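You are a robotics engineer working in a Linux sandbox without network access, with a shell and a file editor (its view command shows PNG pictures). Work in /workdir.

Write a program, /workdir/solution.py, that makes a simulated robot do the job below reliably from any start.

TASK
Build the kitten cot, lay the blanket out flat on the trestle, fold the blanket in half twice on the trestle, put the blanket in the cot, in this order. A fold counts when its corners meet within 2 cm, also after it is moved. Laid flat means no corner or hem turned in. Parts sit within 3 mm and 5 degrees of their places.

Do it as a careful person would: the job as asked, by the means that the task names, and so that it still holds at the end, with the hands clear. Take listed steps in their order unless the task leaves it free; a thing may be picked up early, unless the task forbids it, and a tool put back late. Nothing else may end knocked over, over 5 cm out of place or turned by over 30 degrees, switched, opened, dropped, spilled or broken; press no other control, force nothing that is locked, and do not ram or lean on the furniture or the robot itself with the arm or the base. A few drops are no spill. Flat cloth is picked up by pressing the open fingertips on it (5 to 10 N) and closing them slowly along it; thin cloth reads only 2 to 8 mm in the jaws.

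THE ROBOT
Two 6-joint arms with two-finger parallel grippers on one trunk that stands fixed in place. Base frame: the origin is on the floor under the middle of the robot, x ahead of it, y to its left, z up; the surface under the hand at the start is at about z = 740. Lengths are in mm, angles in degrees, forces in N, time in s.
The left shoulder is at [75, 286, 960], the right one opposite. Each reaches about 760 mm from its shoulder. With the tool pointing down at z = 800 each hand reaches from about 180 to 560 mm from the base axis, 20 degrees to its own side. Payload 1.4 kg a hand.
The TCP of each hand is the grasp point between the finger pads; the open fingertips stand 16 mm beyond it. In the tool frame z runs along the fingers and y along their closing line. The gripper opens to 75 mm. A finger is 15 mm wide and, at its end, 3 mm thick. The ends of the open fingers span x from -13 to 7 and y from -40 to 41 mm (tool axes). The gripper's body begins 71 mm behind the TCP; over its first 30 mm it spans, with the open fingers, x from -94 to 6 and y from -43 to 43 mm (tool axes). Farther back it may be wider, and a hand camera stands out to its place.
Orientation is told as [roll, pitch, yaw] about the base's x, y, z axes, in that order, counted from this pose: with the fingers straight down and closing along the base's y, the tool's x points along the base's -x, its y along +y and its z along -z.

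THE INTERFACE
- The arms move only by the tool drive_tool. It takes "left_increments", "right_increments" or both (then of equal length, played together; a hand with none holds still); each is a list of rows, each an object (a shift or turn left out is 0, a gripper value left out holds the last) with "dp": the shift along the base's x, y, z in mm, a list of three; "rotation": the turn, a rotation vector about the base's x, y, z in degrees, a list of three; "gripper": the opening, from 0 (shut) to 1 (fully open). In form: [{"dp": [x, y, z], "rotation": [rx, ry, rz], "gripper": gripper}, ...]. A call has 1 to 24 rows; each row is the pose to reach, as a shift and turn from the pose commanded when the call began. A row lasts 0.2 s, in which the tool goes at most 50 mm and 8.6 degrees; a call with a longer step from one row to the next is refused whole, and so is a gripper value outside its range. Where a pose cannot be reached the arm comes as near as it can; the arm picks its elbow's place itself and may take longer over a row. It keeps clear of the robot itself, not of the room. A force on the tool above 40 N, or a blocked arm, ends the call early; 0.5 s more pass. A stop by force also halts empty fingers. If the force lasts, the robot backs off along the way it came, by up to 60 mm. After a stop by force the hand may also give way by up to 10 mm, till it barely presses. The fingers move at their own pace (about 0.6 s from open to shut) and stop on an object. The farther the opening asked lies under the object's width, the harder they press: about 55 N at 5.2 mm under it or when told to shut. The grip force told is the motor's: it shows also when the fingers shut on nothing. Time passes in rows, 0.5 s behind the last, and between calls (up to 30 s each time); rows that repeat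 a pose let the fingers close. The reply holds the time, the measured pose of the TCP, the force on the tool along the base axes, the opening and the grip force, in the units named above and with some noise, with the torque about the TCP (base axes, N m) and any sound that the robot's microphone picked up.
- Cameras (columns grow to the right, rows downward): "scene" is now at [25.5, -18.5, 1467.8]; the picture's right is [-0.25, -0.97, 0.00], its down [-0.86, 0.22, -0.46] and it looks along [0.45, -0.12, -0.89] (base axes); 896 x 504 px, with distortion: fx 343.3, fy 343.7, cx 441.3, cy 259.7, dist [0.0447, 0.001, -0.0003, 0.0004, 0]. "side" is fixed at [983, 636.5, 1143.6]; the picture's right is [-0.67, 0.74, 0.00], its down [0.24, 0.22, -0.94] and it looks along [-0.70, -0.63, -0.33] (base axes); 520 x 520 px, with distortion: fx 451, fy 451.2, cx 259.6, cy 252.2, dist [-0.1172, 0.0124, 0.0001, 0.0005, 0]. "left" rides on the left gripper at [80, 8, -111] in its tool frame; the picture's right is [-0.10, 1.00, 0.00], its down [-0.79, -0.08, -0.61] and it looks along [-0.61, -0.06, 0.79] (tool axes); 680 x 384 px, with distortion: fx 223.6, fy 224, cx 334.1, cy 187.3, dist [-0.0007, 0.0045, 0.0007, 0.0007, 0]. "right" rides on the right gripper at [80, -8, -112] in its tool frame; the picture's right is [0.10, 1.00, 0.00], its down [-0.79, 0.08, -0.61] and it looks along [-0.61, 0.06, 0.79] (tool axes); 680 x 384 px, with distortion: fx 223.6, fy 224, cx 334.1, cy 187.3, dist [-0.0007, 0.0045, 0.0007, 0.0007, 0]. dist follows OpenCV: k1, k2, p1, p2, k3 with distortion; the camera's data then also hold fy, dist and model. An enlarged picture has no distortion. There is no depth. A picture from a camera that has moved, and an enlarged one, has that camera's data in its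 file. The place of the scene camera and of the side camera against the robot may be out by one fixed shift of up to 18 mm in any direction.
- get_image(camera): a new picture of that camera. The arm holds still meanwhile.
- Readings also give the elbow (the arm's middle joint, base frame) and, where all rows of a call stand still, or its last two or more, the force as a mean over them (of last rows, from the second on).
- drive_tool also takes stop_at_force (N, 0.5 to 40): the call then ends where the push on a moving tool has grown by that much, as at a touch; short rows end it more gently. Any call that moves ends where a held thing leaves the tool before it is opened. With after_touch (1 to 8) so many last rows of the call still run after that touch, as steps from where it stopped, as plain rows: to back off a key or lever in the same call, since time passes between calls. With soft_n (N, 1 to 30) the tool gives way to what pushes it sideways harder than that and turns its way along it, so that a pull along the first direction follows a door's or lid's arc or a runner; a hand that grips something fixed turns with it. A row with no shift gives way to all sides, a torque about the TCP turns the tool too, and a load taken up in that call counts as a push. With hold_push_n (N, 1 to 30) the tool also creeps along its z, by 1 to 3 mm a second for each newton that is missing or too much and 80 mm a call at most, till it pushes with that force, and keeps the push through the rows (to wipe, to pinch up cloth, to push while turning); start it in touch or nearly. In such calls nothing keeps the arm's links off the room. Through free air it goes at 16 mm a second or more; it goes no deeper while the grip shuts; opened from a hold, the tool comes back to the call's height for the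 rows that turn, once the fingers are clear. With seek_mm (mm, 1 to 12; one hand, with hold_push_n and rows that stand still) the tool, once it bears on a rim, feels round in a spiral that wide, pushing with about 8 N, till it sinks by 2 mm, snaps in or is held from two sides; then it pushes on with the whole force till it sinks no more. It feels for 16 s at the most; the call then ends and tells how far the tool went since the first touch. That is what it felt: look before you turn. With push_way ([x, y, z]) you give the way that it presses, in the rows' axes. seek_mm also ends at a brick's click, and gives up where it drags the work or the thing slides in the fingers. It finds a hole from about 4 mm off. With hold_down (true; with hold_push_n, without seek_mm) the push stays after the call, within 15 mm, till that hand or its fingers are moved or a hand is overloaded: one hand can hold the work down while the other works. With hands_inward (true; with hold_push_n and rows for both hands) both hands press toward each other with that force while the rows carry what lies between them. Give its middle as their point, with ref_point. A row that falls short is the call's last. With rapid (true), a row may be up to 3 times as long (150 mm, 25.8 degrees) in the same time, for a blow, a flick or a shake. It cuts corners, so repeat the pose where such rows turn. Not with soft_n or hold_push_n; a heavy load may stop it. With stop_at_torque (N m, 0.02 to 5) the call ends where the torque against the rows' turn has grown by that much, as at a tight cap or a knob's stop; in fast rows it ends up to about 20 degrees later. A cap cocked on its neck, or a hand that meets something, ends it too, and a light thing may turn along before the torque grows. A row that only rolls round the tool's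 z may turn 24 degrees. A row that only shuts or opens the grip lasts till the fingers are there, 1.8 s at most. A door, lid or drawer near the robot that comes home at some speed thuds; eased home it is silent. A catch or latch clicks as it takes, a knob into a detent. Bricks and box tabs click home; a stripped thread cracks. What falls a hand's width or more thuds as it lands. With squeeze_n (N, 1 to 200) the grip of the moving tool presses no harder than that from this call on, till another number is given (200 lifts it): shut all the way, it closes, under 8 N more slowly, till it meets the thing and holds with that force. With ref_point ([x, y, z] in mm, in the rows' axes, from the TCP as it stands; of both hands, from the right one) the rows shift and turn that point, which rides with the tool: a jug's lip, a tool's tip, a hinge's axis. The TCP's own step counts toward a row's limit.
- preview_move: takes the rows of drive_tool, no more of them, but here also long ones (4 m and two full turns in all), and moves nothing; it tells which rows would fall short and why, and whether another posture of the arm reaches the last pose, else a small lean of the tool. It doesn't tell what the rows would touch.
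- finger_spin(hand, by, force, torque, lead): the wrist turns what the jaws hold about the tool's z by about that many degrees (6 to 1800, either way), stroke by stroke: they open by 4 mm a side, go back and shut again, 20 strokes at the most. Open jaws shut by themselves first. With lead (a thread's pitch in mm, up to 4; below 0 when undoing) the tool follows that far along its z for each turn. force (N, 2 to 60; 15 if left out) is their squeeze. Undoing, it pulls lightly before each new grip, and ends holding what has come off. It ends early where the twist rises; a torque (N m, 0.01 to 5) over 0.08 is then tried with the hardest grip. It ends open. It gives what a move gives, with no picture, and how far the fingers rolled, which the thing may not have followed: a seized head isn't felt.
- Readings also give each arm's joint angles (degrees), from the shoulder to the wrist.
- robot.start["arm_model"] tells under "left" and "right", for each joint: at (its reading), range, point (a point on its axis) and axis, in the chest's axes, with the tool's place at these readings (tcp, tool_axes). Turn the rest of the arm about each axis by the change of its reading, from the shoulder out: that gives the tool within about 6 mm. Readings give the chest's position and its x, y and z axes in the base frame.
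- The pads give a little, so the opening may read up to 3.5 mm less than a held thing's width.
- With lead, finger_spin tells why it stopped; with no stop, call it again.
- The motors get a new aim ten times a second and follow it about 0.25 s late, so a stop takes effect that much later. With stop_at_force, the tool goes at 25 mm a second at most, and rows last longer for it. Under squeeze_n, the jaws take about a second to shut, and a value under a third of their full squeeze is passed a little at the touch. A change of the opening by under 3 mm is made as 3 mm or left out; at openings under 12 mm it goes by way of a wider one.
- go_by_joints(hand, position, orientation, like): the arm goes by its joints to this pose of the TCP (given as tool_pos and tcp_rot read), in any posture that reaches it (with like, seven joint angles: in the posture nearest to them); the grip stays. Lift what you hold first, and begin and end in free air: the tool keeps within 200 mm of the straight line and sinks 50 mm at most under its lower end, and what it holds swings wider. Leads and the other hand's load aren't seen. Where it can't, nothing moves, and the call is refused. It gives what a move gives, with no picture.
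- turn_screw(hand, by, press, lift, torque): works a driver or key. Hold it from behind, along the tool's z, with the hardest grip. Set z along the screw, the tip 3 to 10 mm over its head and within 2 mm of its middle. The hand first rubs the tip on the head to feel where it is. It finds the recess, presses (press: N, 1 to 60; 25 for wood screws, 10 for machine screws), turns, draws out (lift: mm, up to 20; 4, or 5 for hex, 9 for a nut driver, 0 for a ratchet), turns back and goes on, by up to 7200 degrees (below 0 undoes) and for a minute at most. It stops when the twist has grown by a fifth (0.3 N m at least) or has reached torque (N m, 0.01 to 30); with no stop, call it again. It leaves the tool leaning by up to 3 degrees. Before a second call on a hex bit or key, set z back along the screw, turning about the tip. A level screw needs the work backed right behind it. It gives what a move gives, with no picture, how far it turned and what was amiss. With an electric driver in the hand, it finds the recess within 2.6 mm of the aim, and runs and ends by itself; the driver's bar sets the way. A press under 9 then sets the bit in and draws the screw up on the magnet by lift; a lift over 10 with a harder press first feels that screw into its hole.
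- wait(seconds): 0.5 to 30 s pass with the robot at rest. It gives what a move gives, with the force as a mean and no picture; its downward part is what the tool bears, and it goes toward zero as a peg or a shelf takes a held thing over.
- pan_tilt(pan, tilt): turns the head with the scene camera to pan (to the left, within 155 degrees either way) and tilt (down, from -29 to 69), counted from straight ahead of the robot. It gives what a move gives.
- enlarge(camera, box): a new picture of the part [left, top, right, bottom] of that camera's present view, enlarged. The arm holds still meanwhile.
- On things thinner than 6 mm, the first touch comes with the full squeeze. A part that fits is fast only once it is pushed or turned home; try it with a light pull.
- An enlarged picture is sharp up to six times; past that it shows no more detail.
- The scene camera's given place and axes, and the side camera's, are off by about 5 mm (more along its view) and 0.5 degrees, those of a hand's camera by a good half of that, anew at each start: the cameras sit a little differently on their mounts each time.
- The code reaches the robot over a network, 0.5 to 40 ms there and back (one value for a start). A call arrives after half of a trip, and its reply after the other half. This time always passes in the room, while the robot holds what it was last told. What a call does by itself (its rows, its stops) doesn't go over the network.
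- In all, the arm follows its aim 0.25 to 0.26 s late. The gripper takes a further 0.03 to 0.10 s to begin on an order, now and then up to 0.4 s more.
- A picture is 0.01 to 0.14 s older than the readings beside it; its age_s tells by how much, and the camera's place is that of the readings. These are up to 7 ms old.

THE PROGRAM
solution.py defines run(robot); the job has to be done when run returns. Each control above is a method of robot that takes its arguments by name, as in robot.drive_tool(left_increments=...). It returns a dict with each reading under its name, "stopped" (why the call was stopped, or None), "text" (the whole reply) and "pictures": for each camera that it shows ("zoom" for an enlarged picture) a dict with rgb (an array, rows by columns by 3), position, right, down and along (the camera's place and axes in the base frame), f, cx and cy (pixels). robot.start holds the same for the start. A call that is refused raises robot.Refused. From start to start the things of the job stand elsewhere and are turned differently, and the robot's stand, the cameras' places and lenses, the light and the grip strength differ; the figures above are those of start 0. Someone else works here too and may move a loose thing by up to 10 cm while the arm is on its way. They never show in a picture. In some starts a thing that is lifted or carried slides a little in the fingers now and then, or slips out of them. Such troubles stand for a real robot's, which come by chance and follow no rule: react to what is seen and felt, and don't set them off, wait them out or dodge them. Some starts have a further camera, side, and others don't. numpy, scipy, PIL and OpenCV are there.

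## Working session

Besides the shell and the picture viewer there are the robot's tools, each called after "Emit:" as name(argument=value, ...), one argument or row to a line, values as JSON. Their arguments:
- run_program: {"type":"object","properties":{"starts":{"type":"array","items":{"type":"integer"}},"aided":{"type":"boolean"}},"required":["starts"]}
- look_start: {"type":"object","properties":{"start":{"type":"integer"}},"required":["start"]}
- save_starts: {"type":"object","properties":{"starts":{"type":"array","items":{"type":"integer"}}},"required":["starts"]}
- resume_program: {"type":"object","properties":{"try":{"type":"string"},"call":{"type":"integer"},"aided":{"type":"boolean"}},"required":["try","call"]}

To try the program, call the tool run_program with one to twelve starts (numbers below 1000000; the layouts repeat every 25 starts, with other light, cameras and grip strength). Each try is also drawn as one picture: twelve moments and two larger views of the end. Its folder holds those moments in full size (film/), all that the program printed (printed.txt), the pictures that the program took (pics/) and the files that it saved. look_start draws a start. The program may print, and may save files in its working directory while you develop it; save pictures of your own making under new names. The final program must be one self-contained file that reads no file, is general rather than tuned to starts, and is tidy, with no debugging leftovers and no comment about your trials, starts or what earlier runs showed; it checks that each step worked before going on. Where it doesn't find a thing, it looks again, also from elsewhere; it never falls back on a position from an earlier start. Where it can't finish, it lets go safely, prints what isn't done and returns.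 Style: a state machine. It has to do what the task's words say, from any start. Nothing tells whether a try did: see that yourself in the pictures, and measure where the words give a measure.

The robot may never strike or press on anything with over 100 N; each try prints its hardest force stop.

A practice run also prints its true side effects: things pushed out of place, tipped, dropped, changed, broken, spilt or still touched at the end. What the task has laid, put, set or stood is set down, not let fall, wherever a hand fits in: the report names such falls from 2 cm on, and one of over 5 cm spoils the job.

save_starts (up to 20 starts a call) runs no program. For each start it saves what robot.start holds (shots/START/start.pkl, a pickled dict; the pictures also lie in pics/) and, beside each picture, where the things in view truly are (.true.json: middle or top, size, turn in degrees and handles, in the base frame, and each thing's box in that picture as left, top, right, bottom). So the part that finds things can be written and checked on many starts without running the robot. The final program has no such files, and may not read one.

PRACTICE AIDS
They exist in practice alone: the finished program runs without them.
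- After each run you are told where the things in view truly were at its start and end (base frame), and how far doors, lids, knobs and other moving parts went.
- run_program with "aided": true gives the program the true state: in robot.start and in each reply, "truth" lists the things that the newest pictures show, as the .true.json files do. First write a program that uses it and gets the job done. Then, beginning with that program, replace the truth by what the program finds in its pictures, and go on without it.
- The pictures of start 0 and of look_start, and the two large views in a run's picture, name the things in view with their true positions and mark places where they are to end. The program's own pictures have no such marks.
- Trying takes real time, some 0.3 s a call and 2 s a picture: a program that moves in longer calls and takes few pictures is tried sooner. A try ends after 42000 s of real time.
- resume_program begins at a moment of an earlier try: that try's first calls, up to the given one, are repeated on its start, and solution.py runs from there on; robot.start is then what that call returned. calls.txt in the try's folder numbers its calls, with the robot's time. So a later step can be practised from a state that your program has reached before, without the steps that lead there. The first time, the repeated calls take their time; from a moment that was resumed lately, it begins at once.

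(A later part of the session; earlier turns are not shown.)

View /tmp/m.png

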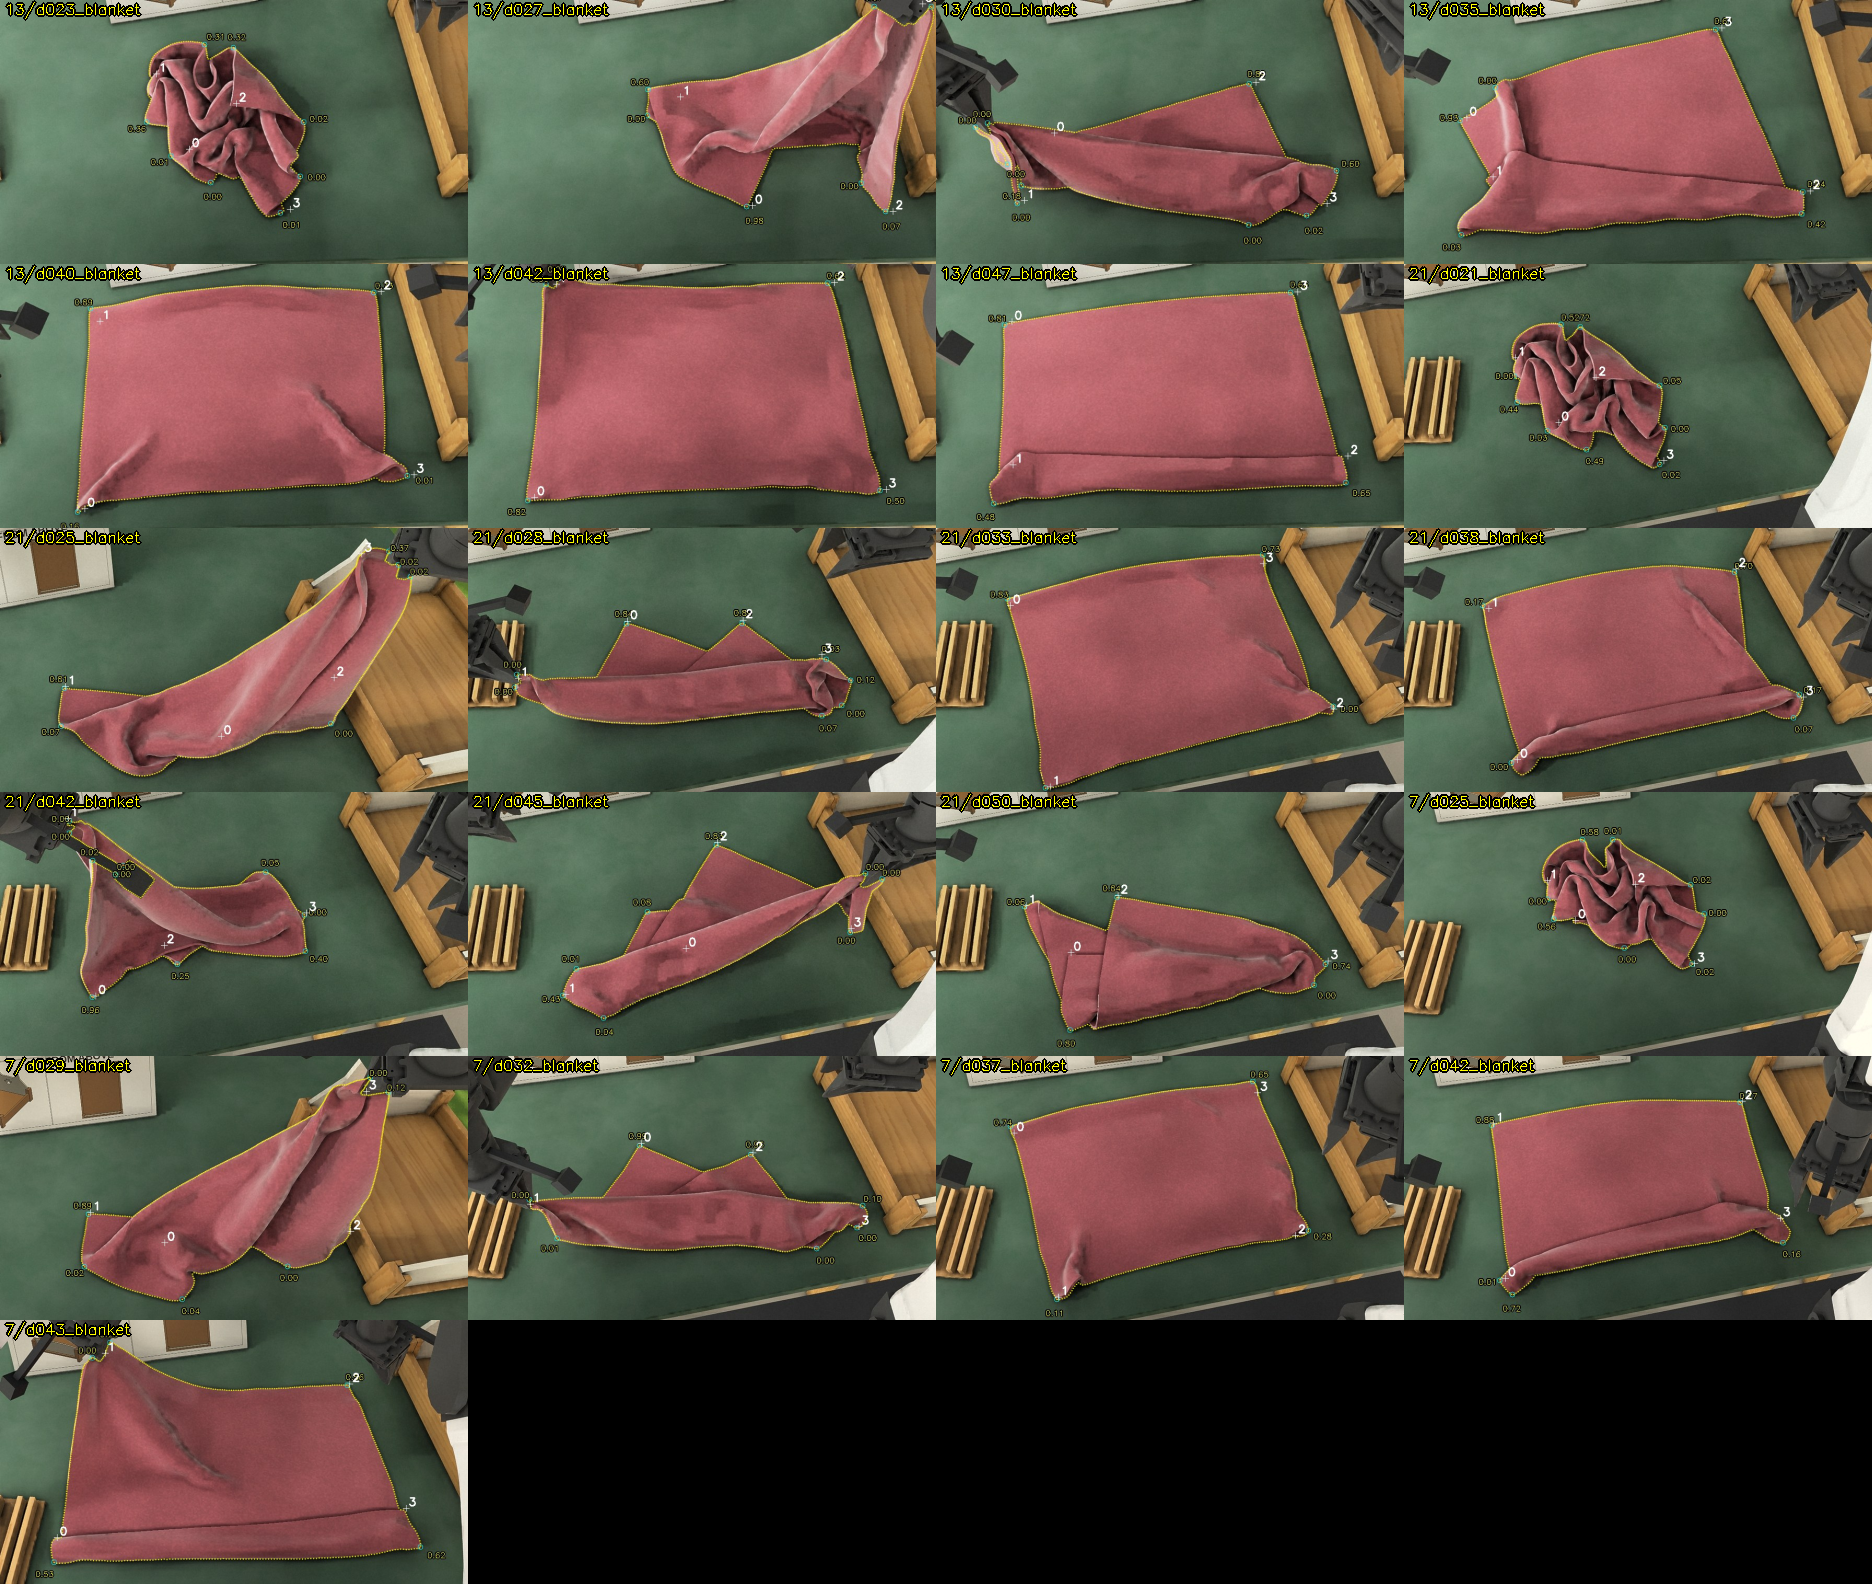

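```bash
cd /workdir && wc -l src/*.py dev/*.py && cat src/a_base.py src/c_room.py
```

```text
   201 src/a_base.py
   220 src/b_shapes.py
    81 src/c_room.py
   233 src/d_rig.py
   400 src/e_survey.py
    95 src/f_reach.py
   388 src/g_build.py
   216 src/h_cloth.py
    14 src/i_job.py
    36 dev/layouts.py
   174 dev/lib.py
    27 dev/mk_fits.py
    12 dev/mos.py
    22 dev/off_build.py
    25 dev/off_cloth.py
    11 dev/pics.py
    24 dev/room2.py
    12 dev/sheet.py
    33 dev/t_fits.py
  2224 total
"""Builds the kitten cot, spreads the blanket, folds it twice and lays it in the cot."""
import itertools

import cv2
import numpy as np
from scipy import ndimage, optimize
from scipy.spatial.transform import Rotation

HANDS = ("left", "right")
SIDE = {"left": 1.0, "right": -1.0}
OTHER = {"left": "right", "right": "left"}
EX, EY, EZ = np.eye(3)
TABLE_Z = 740.0


# ---------------------------------------------------------------- geometry

def unit(v):
    v = np.asarray(v, float)
    return v / np.maximum(np.linalg.norm(v, axis=-1, keepdims=True), 1e-12)


def norm(v):
    return np.linalg.norm(v, axis=-1)


def turn(axis, degrees=1.0):
    return Rotation.from_rotvec(np.radians(degrees) * np.asarray(axis, float)).as_matrix()


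def turn_vector(rotation):
    return np.degrees(Rotation.from_matrix(rotation).as_rotvec())


def frame(rotation=np.eye(3), origin=(0, 0, 0)):
    pose = np.zeros(np.broadcast_shapes(np.shape(rotation)[:-2], np.shape(origin)[:-1]) + (4, 4))
    pose[..., :3, :3], pose[..., :3, 3], pose[..., 3, 3] = rotation, origin, 1.0
    return pose


def shift(x, y=None, z=None):
    return frame(origin=x if y is None else (x, y, z))


def inverse(pose):
    return frame(pose[:3, :3].T, -pose[:3, :3].T @ pose[:3, 3])


def apply(pose, points):
    """Carries points by one pose, or by each pose of a stack."""
    origin = pose[:3, 3] if pose.ndim == 2 else pose[..., None, :3, 3]
    return np.asarray(points, float) @ np.swapaxes(pose[..., :3, :3], -1, -2) + origin


def blend(a, b, share):
    rotation = turn(turn_vector(b[:3, :3] @ a[:3, :3].T), share) @ a[:3, :3]
    return frame(rotation, a[:3, 3] + share * (b[:3, 3] - a[:3, 3]))


def apart(a, b):
    """Distance (mm) and angle (degrees) between two poses."""
    return norm(a[:3, 3] - b[:3, 3]), norm(turn_vector(a[:3, :3] @ b[:3, :3].T))


def heading(v):
    return np.degrees(np.arctan2(v[1], v[0]))


def toward(degrees):
    return np.array([np.cos(np.radians(degrees)), np.sin(np.radians(degrees)), 0.0])


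def wrap(degrees):
    return (degrees + 180.0) % 360.0 - 180.0


def at_height(point, z):
    return np.array([point[0], point[1], z], float)


# ---------------------------------------------------------------- arm kinematics

DOWN = np.diag([-1.0, 1.0, -1.0])
ARM_BASE = {hand: np.array([60.0, 300.0 * SIDE[hand], 960.0]) for hand in HANDS}
SHOULDER, UPPER_ARM, FOREARM, WRIST = 20.0, 264.0, np.hypot(245.0, 60.0), 74.0
FOREARM_KINK = np.degrees(np.arctan2(60.0, 245.0))
WRIST_TO_TCP, TIP = np.array([44.0, 0.0, 166.3]), np.array([0.0, 0.0, 15.5])
JOINT_RANGE = {
    "left": np.array([[-173, 148], [-88, 118], [2, 175], [-88, 88], [-88, 88], [-118, 118.0]]),
    "right": np.array([[-148, 173], [-88, 118], [2, 175], [-88, 88], [-88, 88], [-118, 118.0]]),
}
MOTOR_RANGE = {hand: limits + [(1, -1), (1, -1), (18, -1), (1, -1), (1, -1), (1, -1)]
               for hand, limits in JOINT_RANGE.items()}
MOST_BIAS = np.array([3.0, 4.0, 4.0, 9.0, 9.0, 12.0])


def about(axis, angles):
    """Rotations about one of the three axes, for an array of angles in radians."""
    i, j = (axis + 1) % 3, (axis + 2) % 3
    matrices = np.zeros(np.shape(angles) + (3, 3))
    matrices[..., axis, axis] = 1.0
    matrices[..., i, i] = matrices[..., j, j] = np.cos(angles)
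    matrices[..., j, i], matrices[..., i, j] = np.sin(angles), -np.sin(angles)
    return matrices


def arm_points(hand, joints):
    """Shoulder, elbow and the two wrist joints, and the tool's pose, for one posture or many."""
    swing, shoulder, elbow, wrist, bend, roll = np.moveaxis(np.radians(joints), -1, 0)
    plane = about(2, swing)
    points = [ARM_BASE[hand] + SHOULDER * plane[..., 0]]
    for length, angle in ((UPPER_ARM, shoulder), (FOREARM, shoulder + elbow - np.radians(FOREARM_KINK)),
                          (WRIST, shoulder + elbow + wrist)):
        points.append(points[-1] + length * (plane @ about(1, angle))[..., 2])
    rotation = plane @ about(1, shoulder + elbow + wrist - np.pi) @ about(0, bend) @ about(2, roll) @ DOWN
    return np.stack(points, -2), frame(rotation, points[-1] + rotation @ WRIST_TO_TCP)


def tool_pose(hand, joints):
    return arm_points(hand, joints)[1]


def tip(poses):
    return poses[..., :3, 3] + poses[..., :3, :3] @ TIP


def solve_arm(hand, poses):
    """Joint angles for one tool pose or many, and the slack (degrees) to the nearest limit."""
    rotation = poses[..., :3, :3]
    x, y, z = np.moveaxis(poses[..., :3, 3] - rotation @ WRIST_TO_TCP - ARM_BASE[hand], -1, 0)
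    swing = np.arctan2(y, x)
    c, s = np.cos(swing)[..., None], np.sin(swing)[..., None]
    m = rotation @ DOWN
    ahead, across = c * m[..., 0, :] + s * m[..., 1, :], c * m[..., 1, :] - s * m[..., 0, :]
    pitch = np.arctan2(ahead[..., 2], m[..., 2, 2])
    bend = -np.arcsin(np.clip(across[..., 2], -1, 1))
    roll = np.arctan2(across[..., 0], across[..., 1])
    out, up = np.hypot(x, y) - SHOULDER + WRIST * np.sin(pitch), z + WRIST * np.cos(pitch)
    span = np.hypot(out, up)
    knee = np.arccos(np.clip((span ** 2 - UPPER_ARM ** 2 - FOREARM ** 2) / (2 * UPPER_ARM * FOREARM), -1, 1))
    shoulder = np.arctan2(out, up) - np.arctan2(FOREARM * np.sin(knee), UPPER_ARM + FOREARM * np.cos(knee))
    elbow = knee + np.radians(FOREARM_KINK)
    joints = np.degrees(np.stack([swing, shoulder, elbow, pitch + np.pi - shoulder - elbow, bend, roll], -1))
    limits = JOINT_RANGE[hand]
    slack = np.minimum(joints - limits[:, 0], limits[:, 1] - joints).min(-1)
    return joints, np.minimum(slack, (UPPER_ARM + FOREARM - span) / 2.0)


# ---------------------------------------------------------------- pictures

class Picture:
    """A picture with its camera: maps between pixels and the base frame."""

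    def __init__(self, data, gains=(1.0, 1.0, 1.0), correction=np.eye(4)):
        self.rgb = np.asarray(data["rgb"], np.float32) * np.float32(gains)
        axes = Rotation.from_matrix(np.array([data["right"], data["down"], data["along"]]).T)
        self.pose = correction @ frame(axes.as_matrix(), data["position"])
        self.focal = np.array([data["f"], data.get("fy", data["f"])], float)
        self.middle = np.array([data["cx"], data["cy"]], float)
        self.lens = np.array(data.get("dist", np.zeros(5)), float)
        self.size = np.array(self.rgb.shape[1::-1])
        self.hidden = np.zeros(self.rgb.shape[:2], bool)

    @property
    def eye(self):
        return self.pose[:3, 3]

    def _distort(self, p):
        k1, k2, p1, p2, k3 = self.lens
        x, y = p[..., 0], p[..., 1]
        r2 = x * x + y * y
        gain = 1 + r2 * (k1 + r2 * (k2 + r2 * k3))
        return np.stack([x * gain + 2 * p1 * x * y + p2 * (r2 + 2 * x * x),
                         y * gain + 2 * p2 * x * y + p1 * (r2 + 2 * y * y)], -1)

    def pixels(self, points):
        local = (np.asarray(points, float) - self.eye) @ self.pose[:3, :3]
        flat = local[..., :2] / np.maximum(local[..., 2], 0.2 * norm(local[..., :2]) + 1e-6)[..., None]
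        return (self._distort(flat) if self.lens.any() else flat) * self.focal + self.middle

    def rays(self, pixels):
        seen = flat = (np.asarray(pixels, float) - self.middle) / self.focal
        for _ in range(8 if self.lens.any() else 0):
            flat = flat + 0.9 * (seen - self._distort(flat))
        return unit(np.concatenate([flat, np.ones(flat.shape[:-1] + (1,))], -1) @ self.pose[:3, :3].T)

    def on_level(self, pixels, z):
        rays = self.rays(pixels)
        return self.eye + rays * ((z - self.eye[2]) / np.minimum(rays[..., 2], -1e-3))[..., None]

    def shows(self, pixels, margin=0):
        return np.all((pixels >= margin) & (pixels <= self.size - 1 - margin), -1)


def sample(image, pixels):
    """Values of an image at fractional pixels of any shape; zero outside."""
    flat = np.asarray(pixels, np.float32).reshape(-1, 2)
    count = len(flat)
    flat = np.concatenate([flat, np.zeros((1024 - count % 1024, 2), np.float32)]).reshape(-1, 1024, 2)
    values = cv2.remap(image, flat, None, cv2.INTER_LINEAR)
    return values.reshape((-1,) + image.shape[2:])[:count].reshape(np.shape(pixels)[:-1] + image.shape[2:])


# ---------------------------------------------------------------- clearances

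class Boxes:
    """A set of obstacles, each given as a pose and the points that it spans there."""

    def __init__(self, items):
        self.items = list(items)

    def __add__(self, other):
        return Boxes(self.items + other.items)

    def distance(self, points):
        nearest = np.full(np.shape(points)[:-1], 1e3)
        for pose, corners in self.items:
            low, high = corners.min(0), corners.max(0)
            beyond = np.abs(apply(inverse(pose), points) - (low + high) / 2) - (high - low) / 2
            nearest = np.minimum(nearest, norm(np.maximum(beyond, 0)) + np.minimum(beyond.max(-1), 0))
        return nearest

    def solids(self):
        return [apply(pose, corners) for pose, corners in self.items]


BEAM = block((-100, 160), (-402, 402), (840, 900))
BODY = Boxes((np.eye(4), part) for part in (block((-100, 170), (-412, 412), (830, 910)),
                                            block((-90, 0), (-45, 45), (0, 1600)),
                                            block((-90, 80), (-80, 100), (1430, 1600))))
TABLE_TOP = Boxes([(np.eye(4), block((-2000, 2000), (-2000, 2000), (0, TABLE_Z)))])
FINGER_BALLS = np.array([(0, 2, 11, 5), (-5, 3, -2, 8), (-5, 6, -24, 11), (-28, 5, -20, 9),
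                         (-8, 11, -48, 14), (-45, 11, -46, 14), (-82, 11, -52, 14)], float)
HAND_BALLS = np.array([(-15, 25, -78, 22), (-15, -25, -78, 22), (-73, 25, -80, 25), (-73, -25, -80, 25),
                       (-44, 0, -115, 34), (-50, 0, -166, 44), (86, 0, -120, 22), (40, 0, -120, 12)], float)
LINK_BALLS = np.array([(0, 0.25, 0, 36), (0, 0.45, 0, 36), (0, 0.65, 0, 38), (0, 0.83, 0, 43), (1, 0, 0, 48),
                       (1, 0.14, 30, 48), (1, 0.28, 48, 52), (1, 0.47, 35, 40), (1, 0.65, 22, 33),
                       (1, 0.82, 11, 33), (2, 0, 0, 45), (2, 0.85, 45, 34)])


def hand_balls(gap):
    return np.concatenate([HAND_BALLS] + [(FINGER_BALLS + (0, gap / 2, 0, 0)) * (1, s, 1, 1) for s in (-1, 1)])


def arm_balls(hand, joints, gap=75.0, load=(), fingers=True):
    """Centres and radii of balls that cover the arm, its hand and a load (balls in the tool's frame)."""
    points, pose = arm_points(hand, joints)
    local = np.r_[hand_balls(gap) if fingers else HAND_BALLS, np.reshape(load, (-1, 4))]
    link, share = LINK_BALLS[:, 0].astype(int), LINK_BALLS[:, 1:2]
    spans = np.diff(points, axis=-2)[..., link, :]
    crooks = np.cross(unit(spans), about(2, np.radians(joints[..., :1]))[..., 1])
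    centres = points[..., link, :] + share * spans + LINK_BALLS[:, 2:3] * crooks
    return np.concatenate([centres, apply(pose, local[:, :3])], -2), np.r_[LINK_BALLS[:, 3], local[:, 3]]


def clearance(balls, boxes):
    return (boxes.distance(balls[0]) - balls[1]).min(-1)


def between(first, second):
    """The least distance between two sets of balls."""
    distances = norm(first[0][..., :, None, :] - second[0][..., None, :, :])
    return (distances - first[1][:, None] - second[1]).min((-1, -2))


def sight(eye, points, balls):
    """For each point, by how much the line of sight to it passes the balls."""
    rays, centres = unit(points - eye), balls[0] - eye
    along = np.clip(rays @ np.swapaxes(centres, -1, -2), 40, norm(points - eye)[..., None])
    return (norm(centres[..., None, :, :] - along[..., None] * rays[..., None, :]) - balls[1]).min(-1)


def shade(picture, balls, grow=0.0):
    """The pixels that balls hide."""
    mask = np.zeros(picture.size[::-1], np.uint8)
    ahead = (balls[0] - picture.eye) @ picture.pose[:3, 2] > balls[1] + grow + 10
    for centre, radius in zip(balls[0][ahead], balls[1][ahead]):
        ray = unit(centre - picture.eye)
        across = unit(np.cross(ray, picture.pose[:3, 0] + 0.01))
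        rim = Rotation.from_rotvec(np.outer(np.arange(12) * np.pi / 6, ray)).apply(across * (radius + grow))
        cv2.fillConvexPoly(mask, hull_of(picture, centre + rim)[1].astype(np.int32), 1)
    return mask.view(bool)
```

```bash
cd /workdir && cat src/d_rig.py
```

```text
# ---------------------------------------------------------------- the robot

class Trouble(Exception):
    """A step did not work out."""


class Calibration:
    """How an arm's readings differ from where it is: a shift, and a zero and a gain for each joint."""

    SPREAD = np.r_[12, 12, 6, 0.5, 0.5, 0.5, 3, 3, 3, np.full(6, 0.008)]
    MIDDLE = np.array([0, 30, 90, 40, 0, 0])

    def __init__(self, hand, values=np.zeros(15)):
        self.hand, self.values = hand, values

    def _error(self, joints):
        return self.values[3:9] + self.values[9:] * (joints - self.MIDDLE)

    def joints(self, told):
        joints = solve_arm(self.hand, shift(self.values[:3]) @ told)[0]
        return joints + self._error(joints)

    def told(self, joints):
        return shift(-self.values[:3]) @ tool_pose(self.hand, joints - self._error(joints))


class Rig:
    """Moves the arms to absolute poses and takes pictures, both corrected by what it has measured."""

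    ROW_MM, ROW_DEGREES, ROWS = 46.0, 7.8, 24
    STIFFNESS = np.array([80.0, 80.0, 80.0, 10.0, 10.0, 10.0]) * 1000

    def __init__(self, robot):
        self.robot = robot
        self.reading = robot.start
        self.calibration = {hand: Calibration(hand) for hand in HANDS}
        self.bias = unbiased(HANDS)
        self.command = {hand: self.told(hand) for hand in HANDS}
        self.sent, self.goal, self.queue = dict(self.command), dict(self.command), []
        self.opening = {hand: self.gap(hand) for hand in HANDS}
        self.load = {hand: () for hand in HANDS}
        self.gains, self.correction = np.ones(3), np.eye(4)
        self.view = Picture(robot.start["pictures"]["scene"])
        self.hand_views = {hand: Picture(robot.start["pictures"][hand], correction=inverse(self.told(hand)))
                           for hand in HANDS}

    def told(self, hand):
        rotation = Rotation.from_euler("xyz", self.reading[hand + "_tcp_rot"], True).as_matrix()
        return frame(rotation @ DOWN, self.reading[hand + "_tool_pos"])

    def solve(self, hand, poses):
        joints, slack = solve_arm(hand, poses)
        return joints, np.minimum(slack, solve_arm(hand, self.calibration[hand].told(joints))[1])

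    def joints(self, hand):
        return self.calibration[hand].joints(self.told(hand))

    def pose(self, hand):
        return tool_pose(hand, self.joints(hand))

    def gap(self, hand):
        return self.reading[hand + "_finger_gap"]

    def posture(self, hand):
        return solve_arm(hand, self.goal[hand])[0]

    def balls(self, hand):
        return arm_balls(hand, self.posture(hand), self.opening[hand], self.load[hand])

    def lean(self, hand, force):
        """The bias with which the soft joints push with a force at the fingertips."""
        tips = tip(tool_pose(hand, self.posture(hand) + np.r_[np.zeros((1, 6)), 0.1 * np.eye(6)]))
        return self.bias[hand] + np.degrees((tips[1:] - tips[0]) / np.radians(0.1) @ force / self.STIFFNESS)

    def play(self, paths, grips=None, pace=1.0, bias=None, rows=1, more=False, **options):
        """Plays joint paths of equal length together, easing in and out.

        grips gives a hand's opening, or its openings spread over the move; bias the joint angles
        by which the command is to lie past the path's end. With more, the move goes out with the next one.
        """
        bias = {hand: (bias or {}).get(hand, self.bias[hand]) for hand in paths}
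        motor, effort = {}, 1e-6
        for hand, path in paths.items():
            aims = solve_arm(hand, self.calibration[hand].told(path))[0]
            first = solve_arm(hand, self.command[hand])[0] - aims[0]
            motor[hand] = np.clip(aims + np.linspace(first, bias[hand], len(path)), *MOTOR_RANGE[hand].T)
            poses = tool_pose(hand, motor[hand])
            turns = Rotation.from_matrix(poses[1:, :3, :3] @ poses[:-1, :3, :3].swapaxes(1, 2)).magnitude()
            effort = np.maximum.reduce([effort + 0 * turns, np.degrees(turns) / self.ROW_DEGREES,
                                        norm(np.diff(poses[:, :3, 3], axis=0)) / self.ROW_MM / pace,
                                        np.abs(np.diff(motor[hand], axis=0)).max(1) / 12.0])
        spent = np.r_[0, np.cumsum(effort)]
        rows = max(rows, int(np.ceil(spent[-1] + min(2.0, 1.5 * np.sqrt(spent[-1])))))
        speeds = np.minimum(np.minimum(np.arange(1, rows + 1), np.arange(rows, 0, -1)), 3)
        while spent[-1] * speeds.max() / speeds.sum() > 1:
            speeds = np.insert(speeds, len(speeds) // 2, speeds.max())
        marks = spent[-1] * np.cumsum(speeds) / speeds.sum()
        rows = [{} for _ in marks]
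        for hand, path in paths.items():
            track = tool_pose(hand, np.stack([np.interp(marks, spent, q) for q in motor[hand].T], 1))
            grip = np.ravel((grips or {}).get(hand, self.opening[hand]))
            openings = np.interp(np.linspace(0, 1, len(marks) + 1)[1:], np.linspace(0, 1, len(grip)), grip)
            for row, pose, opening in zip(rows, track, openings):
                row[hand] = pose, opening
            self.command[hand], self.opening[hand] = rows[-1][hand]
            self.goal[hand], self.bias[hand] = tool_pose(hand, path[-1]), bias[hand]
        self.queue += rows
        while self.queue and not more:
            self._send(options)

    def _send(self, options):
        rows, self.queue = self.queue[:self.ROWS], self.queue[self.ROWS:]
        hands = [hand for hand in HANDS if any(hand in row for row in rows)]
        increments = {}
        for hand in hands:
            start, step = self.sent[hand], {"dp": [0, 0, 0]}
            for row in rows:
                if hand in row:
                    pose, opening = row[hand]
                    step = {"dp": (pose[:3, 3] - start[:3, 3]).round(3).tolist(),
                            "rotation": turn_vector(pose[:3, :3] @ start[:3, :3].T).round(3).tolist(),
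                            "gripper": float(np.clip(opening / 75.0, 0, 1))}
                    self.sent[hand] = pose
                increments.setdefault(hand + "_increments", []).append(step)
        self.reading = self.robot.drive_tool(**increments, **options)
        stop = self.reading["stopped"] or ("out of reach" in self.reading["text"] and "it fell short")
        if stop:
            self.queue = []
            for hand in hands:
                self.sent[hand] = self.told(hand)
            for hand in HANDS:
                if self.command[hand] is not self.sent[hand]:
                    self.command[hand], self.goal[hand], self.bias[hand] = self.sent[hand], self.pose(hand), np.zeros(6)
                    self.opening[hand] = self.gap(hand) * (self.reading[hand + "_grasp_force"] < 10)
            raise Trouble("a move was stopped: %s" % stop)

    def move(self, goals, grips=None, **options):
        """Moves hands in straight lines, each to a pose or through equally many poses."""
        self.play({hand: solve_arm(hand, dense([self.goal[hand], *np.reshape(goal, (-1, 4, 4))]))[0]
                   for hand, goal in goals.items()}, grips, **options)

    def stay(self, hands, grips=None, **options):
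        self.move({hand: self.goal[hand] for hand in hands}, grips, **options)

    def sag(self, hands, share=1.0):
        """The bias that takes out what leaves the hands off their goals."""
        return {hand: np.clip(self.bias[hand] + share * (self.posture(hand) - self.joints(hand)),
                              -MOST_BIAS, MOST_BIAS) for hand in hands}

    def settle(self, hands, tolerance=2.0, rounds=3):
        probes = np.array([(0, 0, 16), (60, 0, 0), (0, 60, 0)])
        for _ in range(rounds):
            off = [hand for hand in hands
                   if norm(apply(self.goal[hand], probes) - apply(self.pose(hand), probes)).max() > tolerance]
            if off:
                self.stay(off, bias=self.sag(off))

    def detours(self, hand, start, end):
        """Pairs of postures to pass on the way: the straight way first, then ever wider ones."""
        rng, thirds, ends = np.random.default_rng(0), np.linspace(start, end, 4)[1:3], tool_pose(hand, np.array([start, end]))
        yield thirds
        for attempt in range(1, 300):
            lift = np.array([0, -1, -0.3, 0, 0, 0]) * min(attempt, 4) * 6
            stray = (rng.normal(size=6) + 0.5 * rng.normal(size=(2, 6))) * min(max(attempt - 4, 0) ** 0.7 * 2, 40)
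            stops = np.clip(thirds + lift + stray, *(MOTOR_RANGE[hand] + (6, -6)).T)
            yield stops
            aside = shift(rng.normal((0, 0, 40), min(30 + 2 * attempt, 110), (2, 3)))
            joints, slack = self.solve(hand, aside @ ends @ shift(-50 * EZ))
            yield np.where(slack[:, None] > 5, joints, stops)

    def route(self, hand, end, boxes, opening, margin):
        """A clear joint path to a posture; None if there is none."""
        start, other = self.posture(hand), self.balls(OTHER[hand])

        def room(path):
            balls = arm_balls(hand, path, opening, self.load[hand])
            return np.minimum(clearance(balls, boxes), between(balls, other))

        shares = np.linspace(0, 1, 49)
        ends = np.minimum(room(np.array([start, end])) - 2, margin)
        needed = np.interp(shares, [0, 0.25, 0.75, 1], [ends[0], margin, margin, ends[1]])
        if between(arm_balls(hand, end, opening), other) < -15:
            return None
        for stops in self.detours(hand, start, end):
            path = np.stack([np.interp(shares, np.linspace(0, 1, 4), q) for q in np.r_[[start], stops, [end]].T], 1)
            wrists = arm_points(hand, path)[0][:, 3] - ARM_BASE[hand]
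            ahead = wrists[:, 0] * np.cos(np.radians(path[:, 0])) + wrists[:, 1] * np.sin(np.radians(path[:, 0]))
            if ahead.min() > min(80, ahead[0] - 1, ahead[-1] - 1) and (room(path) >= needed).all():
                return path
        return None if margin < 15 else self.route(hand, end, boxes, opening, margin / 2)

    def travel(self, goals, boxes, grips=None, **options):
        """Takes hands through free air to poses, together where their ways are clear of each other."""
        openings = {**self.opening, **(grips or {})}
        paths = {hand: self.route(hand, solve_arm(hand, pose)[0], boxes, openings[hand], 26) for hand, pose in goals.items()}
        paths = {hand: path for hand, path in paths.items() if path is not None}
        if not paths:
            raise Trouble("no clear way for the arm")
        if len(paths) == 2:
            gaps = between(*(arm_balls(hand, paths[hand], 75, self.load[hand]) for hand in HANDS))
            if gaps.min() < min(15, gaps[0] - 2, gaps[-1] - 2):
                paths.popitem()
        self.play(paths, grips, bias=unbiased(hand for hand in paths if not len(self.load[hand])), **options)
        if len(paths) < len(goals):
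            self.travel({hand: pose for hand, pose in goals.items() if hand not in paths}, boxes, grips, **options)

    def look(self):
        self.view = Picture(self.robot.get_image(camera="scene")["pictures"]["scene"], self.gains, self.correction)
        return self.view

    def close_up(self, points, margin=4, camera="scene"):
        view, gains, correction = self.view, self.gains, self.correction
        if camera in HANDS:
            view, gains, correction = self.hand_views[camera], 1.0, self.pose(camera) @ inverse(self.told(camera))
            points = apply(inverse(self.pose(camera)), points)
        pixels = view.pixels(points)
        low = np.clip(pixels.min(0) - margin, 0, view.size - 20)
        high = np.clip(pixels.max(0) + margin, low + 20, view.size)
        reply = self.robot.enlarge(camera=camera, box=[int(v) for v in np.r_[low, high]])
        return Picture(reply["pictures"]["zoom"], gains, correction)


def unbiased(hands):
    return {hand: np.zeros(6) for hand in hands}


def dense(poses, steps=8):
    """Tool poses between the given ones, with the fingertips going in straight lines."""
    ends = np.asarray(poses) @ shift(TIP)
    between_them = [blend(a, b, (i + 1) / steps) for a, b in zip(ends, ends[1:]) for i in range(steps)]
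    return np.array([ends[0]] + between_them) @ shift(-TIP)
```

```bash
cd /workdir && cat src/h_cloth.py
```

```text
# ---------------------------------------------------------------- handling the blanket

LONG, SHORT = 520.0, 380.0
DIAGONAL = np.hypot(LONG, SHORT)
HEM = np.r_[block((-SHORT / 2, SHORT / 2), np.linspace(-LONG / 2, LONG / 2, 19), [0]),
            block(np.linspace(-SHORT / 2, SHORT / 2, 14), (-LONG / 2, -LONG / 3, LONG / 3, LONG / 2), [0])]


def trailing(length, laid, friction=0.3):
    """How far beyond a cloth's free end, and how high, it is held so that a part of it lies taut."""
    pull, hanging = friction * laid + 1e-3, length - laid
    return laid + pull * np.arcsinh(hanging / pull), np.hypot(hanging, pull) - pull


class Cloth:
    """Pinches, carries and lays the blanket."""

    def __init__(self, rig, scene):
        self.rig, self.scene = rig, scene
        self.flips, self.spot = {}, None
        self.P = dict(opening=60, press=7, pivot=20, back=5, rows=4)

    def at(self, away, left, up=0.0):
        return apply(self.spot, (away, left, up))

    def way(self, degrees=0.0):
        return heading(self.spot[:3, 0]) + degrees

    def choose_spot(self, cot):
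        """Picks the place for the flat blanket: clear of the edges and of the things, in sight and near."""
        scene, eye = self.scene, self.rig.view.eye
        spots = scene.table @ np.concatenate([frame(turn(EZ, yaw), block(np.arange(-190, -60, 6), np.arange(-130, 150, 8), [0]))
                                              for yaw in range(-12, 13, 3)])
        points = apply(spots, HEM)
        things = scene.boxes("table", "blanket", "cot", *scene.seated) + Boxes([(cot, np.concatenate(COT))])
        edges = (scene.table_size / 2 + 5 - np.abs(apply(inverse(scene.table), points)[..., :2])).min(-1)
        over_beam = eye + (points - eye) * (eye[2] - 899) / (eye[2] - TABLE_Z)
        room = np.minimum.reduce([edges, things.distance(points + 10 * EZ), BODY.distance(over_beam - 30 * EZ) + 5]).min(1)
        scores = np.minimum(room, 22 + room / 4) - 0.15 * norm(spots[:, :2, 3] - (250, 0))
        self.spot = spots[np.argmax(scores)]
        trace("spot", self.spot[:3, 3], self.way(), room[np.argmax(scores)])

    def look(self):
        region = apply(self.spot, HEM)
        self.scene.expect_blanket(region)
        self.scene.step_aside([hand for hand in HANDS if hand not in self.flips], region)
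        outline = self.scene.find_blanket()
        trace("blanket", outline.area / LONG / SHORT, outline=outline)
        return outline

    def plan(self, stations, flips=None):
        paths, flips, cost = plan_paths(self.rig, stations, self.scene.boxes("table", "blanket"), flips)
        if not np.isfinite(cost):
            raise Trouble("the blanket is out of reach")
        return paths, flips

    def pinch(self, targets, later=None):
        """Presses the open fingertips on the cloth at (point, inward heading) and closes them slowly.

        later are stations that the hands are to go on to.
        """
        rig, stations, P = self.rig, {}, self.P
        for hand, (point, inward) in targets.items():
            point = at_height(point, TABLE_Z) + P["pivot"] * toward(inward)
            stations[hand] = [Station(point + 95 * EZ, inward, 0, (0.4, 0.2, 0.4), FREE, P["opening"], 6, P["back"]),
                              Station(point + 2 * EZ, inward, 0, (1, 0.7, 4), LEVEL, P["opening"], 2, P["back"], 15)]
            stations[hand] += later[hand] if later else []
        paths, flips = self.plan(stations)
        rig.travel({hand: path[0] for hand, path in paths.items()}, self.scene.boxes(),
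                   dict.fromkeys(paths, P["opening"]), more=True)
        rig.move({hand: shift(22 * EZ) @ path[1] for hand, path in paths.items()})
        rig.move({hand: path[1] for hand, path in paths.items()}, bias=rig.sag(paths), more=True)
        free = {hand: rig.bias[hand] for hand in paths}
        rig.stay(paths, bias={hand: rig.lean(hand, -P["press"] * EZ) for hand in paths}, rows=2)
        trace("pressed", [(tip(rig.pose(h)) - tip(rig.goal[h]), rig.goal[h][:3, 2]) for h in paths])
        rig.move({hand: shift(-2 * EZ) @ path[1] for hand, path in paths.items()},
                 dict.fromkeys(paths, (P["opening"], 0)), rows=P["rows"], more=True)
        rig.stay(paths, more=True)
        rig.move({hand: path[0] for hand, path in paths.items()}, bias=free)
        trace("pinched", [(rig.gap(hand), tip(rig.pose(hand)).astype(int)) for hand in paths], hands=list(paths))
        self.flips.update({hand: flips[hand] for hand in paths if rig.gap(hand) > 0.8})
        return all(hand in self.flips for hand in paths)

    def carry(self, stations, **options):
        self.rig.move(self.plan(stations, self.flips)[0], **options)
        if not options.get("more") and any(self.rig.gap(hand) < 0.8 for hand in stations):
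            raise Trouble("the blanket slipped out")

    def line(self, course, **options):
        """Stations for both hands from rows of (away, span, up)."""
        return {hand: [Station(self.at(away, SIDE[hand] * span / 2, up), self.way(), **options)
                       for away, span, up in course] for hand in HANDS}

    def span(self):
        return norm(tip(self.rig.pose("left")) - tip(self.rig.pose("right")))

    def stretch(self, away, span, up):
        """Parts the hands until the cloth between them is taut, and gives its length."""
        rig = self.rig
        self.carry(self.line([(away, span, up)]))
        while True:
            across = tip(rig.goal["left"]) - tip(rig.goal["right"])
            if norm(across) > min(self.span() + 22, DIAGONAL):
                trace("taut", norm(across), self.span(), hands=["scene"])
                return self.span()
            rig.move({hand: shift(20 * SIDE[hand] * unit(across)) @ rig.goal[hand] for hand in HANDS})

    def let_go(self, hands, outward=None):
        rig = self.rig
        rig.stay(hands, dict.fromkeys(hands, 40), rows=3, more=True)
        flips, stations = {hand: self.flips.pop(hand) for hand in hands}, {}
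        for hand in hands:
            closing = heading(rig.goal[hand][:3, 1]) + 180 * flips[hand]
            point = tip(rig.goal[hand]) + (0 if outward is None else 15 * toward(outward[hand]))
            stations[hand] = [Station(point + up * EZ, closing, care=(0.3, 0.1, 0.1), opening=40, margin=2) for up in (30, 100)]
        rig.move(self.plan(stations, flips)[0])

    def put_down(self):
        """Lowers what the hands still hold of the blanket onto the trestle."""
        self.flips = {hand: flip for hand, flip in self.flips.items() if 0.8 < self.rig.gap(hand) < 35}
        if self.flips:
            height = max(tip(self.rig.goal[hand])[2] for hand in self.flips) - TABLE_Z
            stations = self.line([(20, 260, height), (-90, 260, 40)])
            self.carry({hand: stations[hand] for hand in self.flips}, more=True)
            self.let_go(list(self.flips))

    def grab(self, choose, outline=None, later=None):
        for attempt in range(3):
            targets = choose(self.look() if attempt or outline is None else outline)
            if self.pinch({hand: target for hand, target in targets.items() if hand not in self.flips},
                          later or self.line([(100, LONG, 400)])):
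                return
        raise Trouble("the fingers got no hold of the blanket")

    def trail(self, hand):
        """Lets the blanket hang free from a hand and draws it aside, so that its lowest corner trails on the trestle."""
        side = SIDE[OTHER[hand]]
        start = at_height((tip(self.rig.goal[hand]) + self.at(0, 0)) / 2, TABLE_Z + 330)
        for points in ([start, self.at(-50, 130 * side, 680)],
                       [self.at(-40, left * side, up) for left, up in ((100, 620), (30, 550), (-90, 450), (-230, 330))]):
            self.carry({hand: [Station(point, self.way(), care=(0.1, 0.15, 0.15)) for point in points]})
            trace("trail", tip(self.rig.pose(hand)), hands=["side"])

    def open_out(self, outline):
        """Gets both ends of a long edge into the hands: by way of the lowest corner and the diagonal."""
        best = max(outline.tips(), key=lambda t: norm(t.point - outline.points.mean(0)) + 200 * (t.score > 0.75)
                   + 3 * min(t.point[0] - 225, 0))
        first = "right" if apply(inverse(self.spot), best.point)[1] < 100 else "left"
        second = OTHER[first]

        def again(outline):
            near = min(outline.tips(), key=lambda t: norm(t.point - best.point))
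            return {first: (near.point, heading(outline.points[norm(outline.points - near.point) < 70].mean(0) - near.point))}

        def tail(outline):
            best = max(outline.tips(), key=lambda t: t.point @ toward(self.way(90 * SIDE[second])) + 80 * t.score)
            return {second: (best.point, best.inward)}

        def apex(outline):
            best = max(outline.tips(), key=lambda t: t.point @ toward(self.way(15 * SIDE[first])) + 80 * t.score
                       - 2 * max(SIDE[second] * apply(inverse(self.spot), t.point)[1], 0))
            return {first: (best.point, best.inward)}

        self.grab(again, outline)
        self.trail(first)
        self.grab(tail)
        length = self.stretch(100, max(self.span(), 500), 400)
        self.carry(self.line([(110, length, 320), (60, length, 260), (-40, length - 20, 200), (-100, length - 60, 150)]), more=True)
        self.carry({first: [Station(self.at(-140, 200 * SIDE[first], 25), self.way(), care=(0.1, 0.2, 0.2))]}, more=True)
        self.let_go([first])
        self.grab(apex)

    def lay_out(self):
        length = min(self.stretch(120, 460, 430), LONG)
        far = SHORT / 2 + 15
        stations = self.line([(far, length, SHORT + 5), (far - 8, length, SHORT - 40)] + [
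            (far - run, length, up) for run, up in (trailing(SHORT - 15, laid) for laid in (70, 160, 250))])
        for hand in HANDS:
            stations[hand].append(Station(self.at(-SHORT / 2 + 18, SIDE[hand] * length / 2, 10), self.way(-30 * SIDE[hand]),
                                          15, (0.4, 0.5, 0.5), opening=20, margin=3))
        self.carry({hand: course[:1] for hand, course in stations.items()})
        trace("hanging", hands=["side", "scene"])
        self.carry({hand: course[1:] for hand, course in stations.items()})
        trace("laid", [tip(self.rig.pose(h)).astype(int) for h in HANDS], hands=["left", "right"])
        self.let_go(HANDS, {hand: self.way(135 * SIDE[hand]) for hand in HANDS})

    def corners(self, outline):
        """The outline's outermost tips by hand, the near one first."""
        return {hand: [max(outline.tips(), key=lambda t: t.point @ toward(self.way(SIDE[hand] * angle)) + 30 * t.score)
                       for angle in (135, 45)] for hand in HANDS}

    def is_flat(self, outline):
        corners = self.corners(outline)
        tips = corners["right"] + corners["left"][::-1]
        points = np.array([t.point for t in tips])
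        sides = np.roll(points, -1, 0) - points
        dents = np.abs(np.cross(unit(sides), outline.points[:, None] - points)[..., 2]).min(1)
        trace("flat", norm(sides), dents.max(), np.array([t.score for t in tips]))
        return (norm(sides) > np.tile((SHORT, LONG), 2) - 25).all() and dents.max() < 20 and min(t.score for t in tips) > 0.3

    def spread(self):
        """One round of laying the blanket out; tells whether it already lay flat."""
        outline = self.look()
        if self.is_flat(outline):
            return True
        corners = self.corners(outline)
        scores = [min(a.score, b.score) * (SHORT + 30 < norm(a.point - b.point) < LONG + 25) for a, b in zip(*corners.values())]
        edge = int(np.argmax(scores))
        if outline.area > 0.6 * LONG * SHORT and scores[edge] > 0.2:
            self.grab(lambda seen: {hand: (tips[edge].point, tips[edge].inward) for hand, tips in self.corners(seen).items()}, outline)
        else:
            self.open_out(outline)
        self.lay_out()
        return False
```

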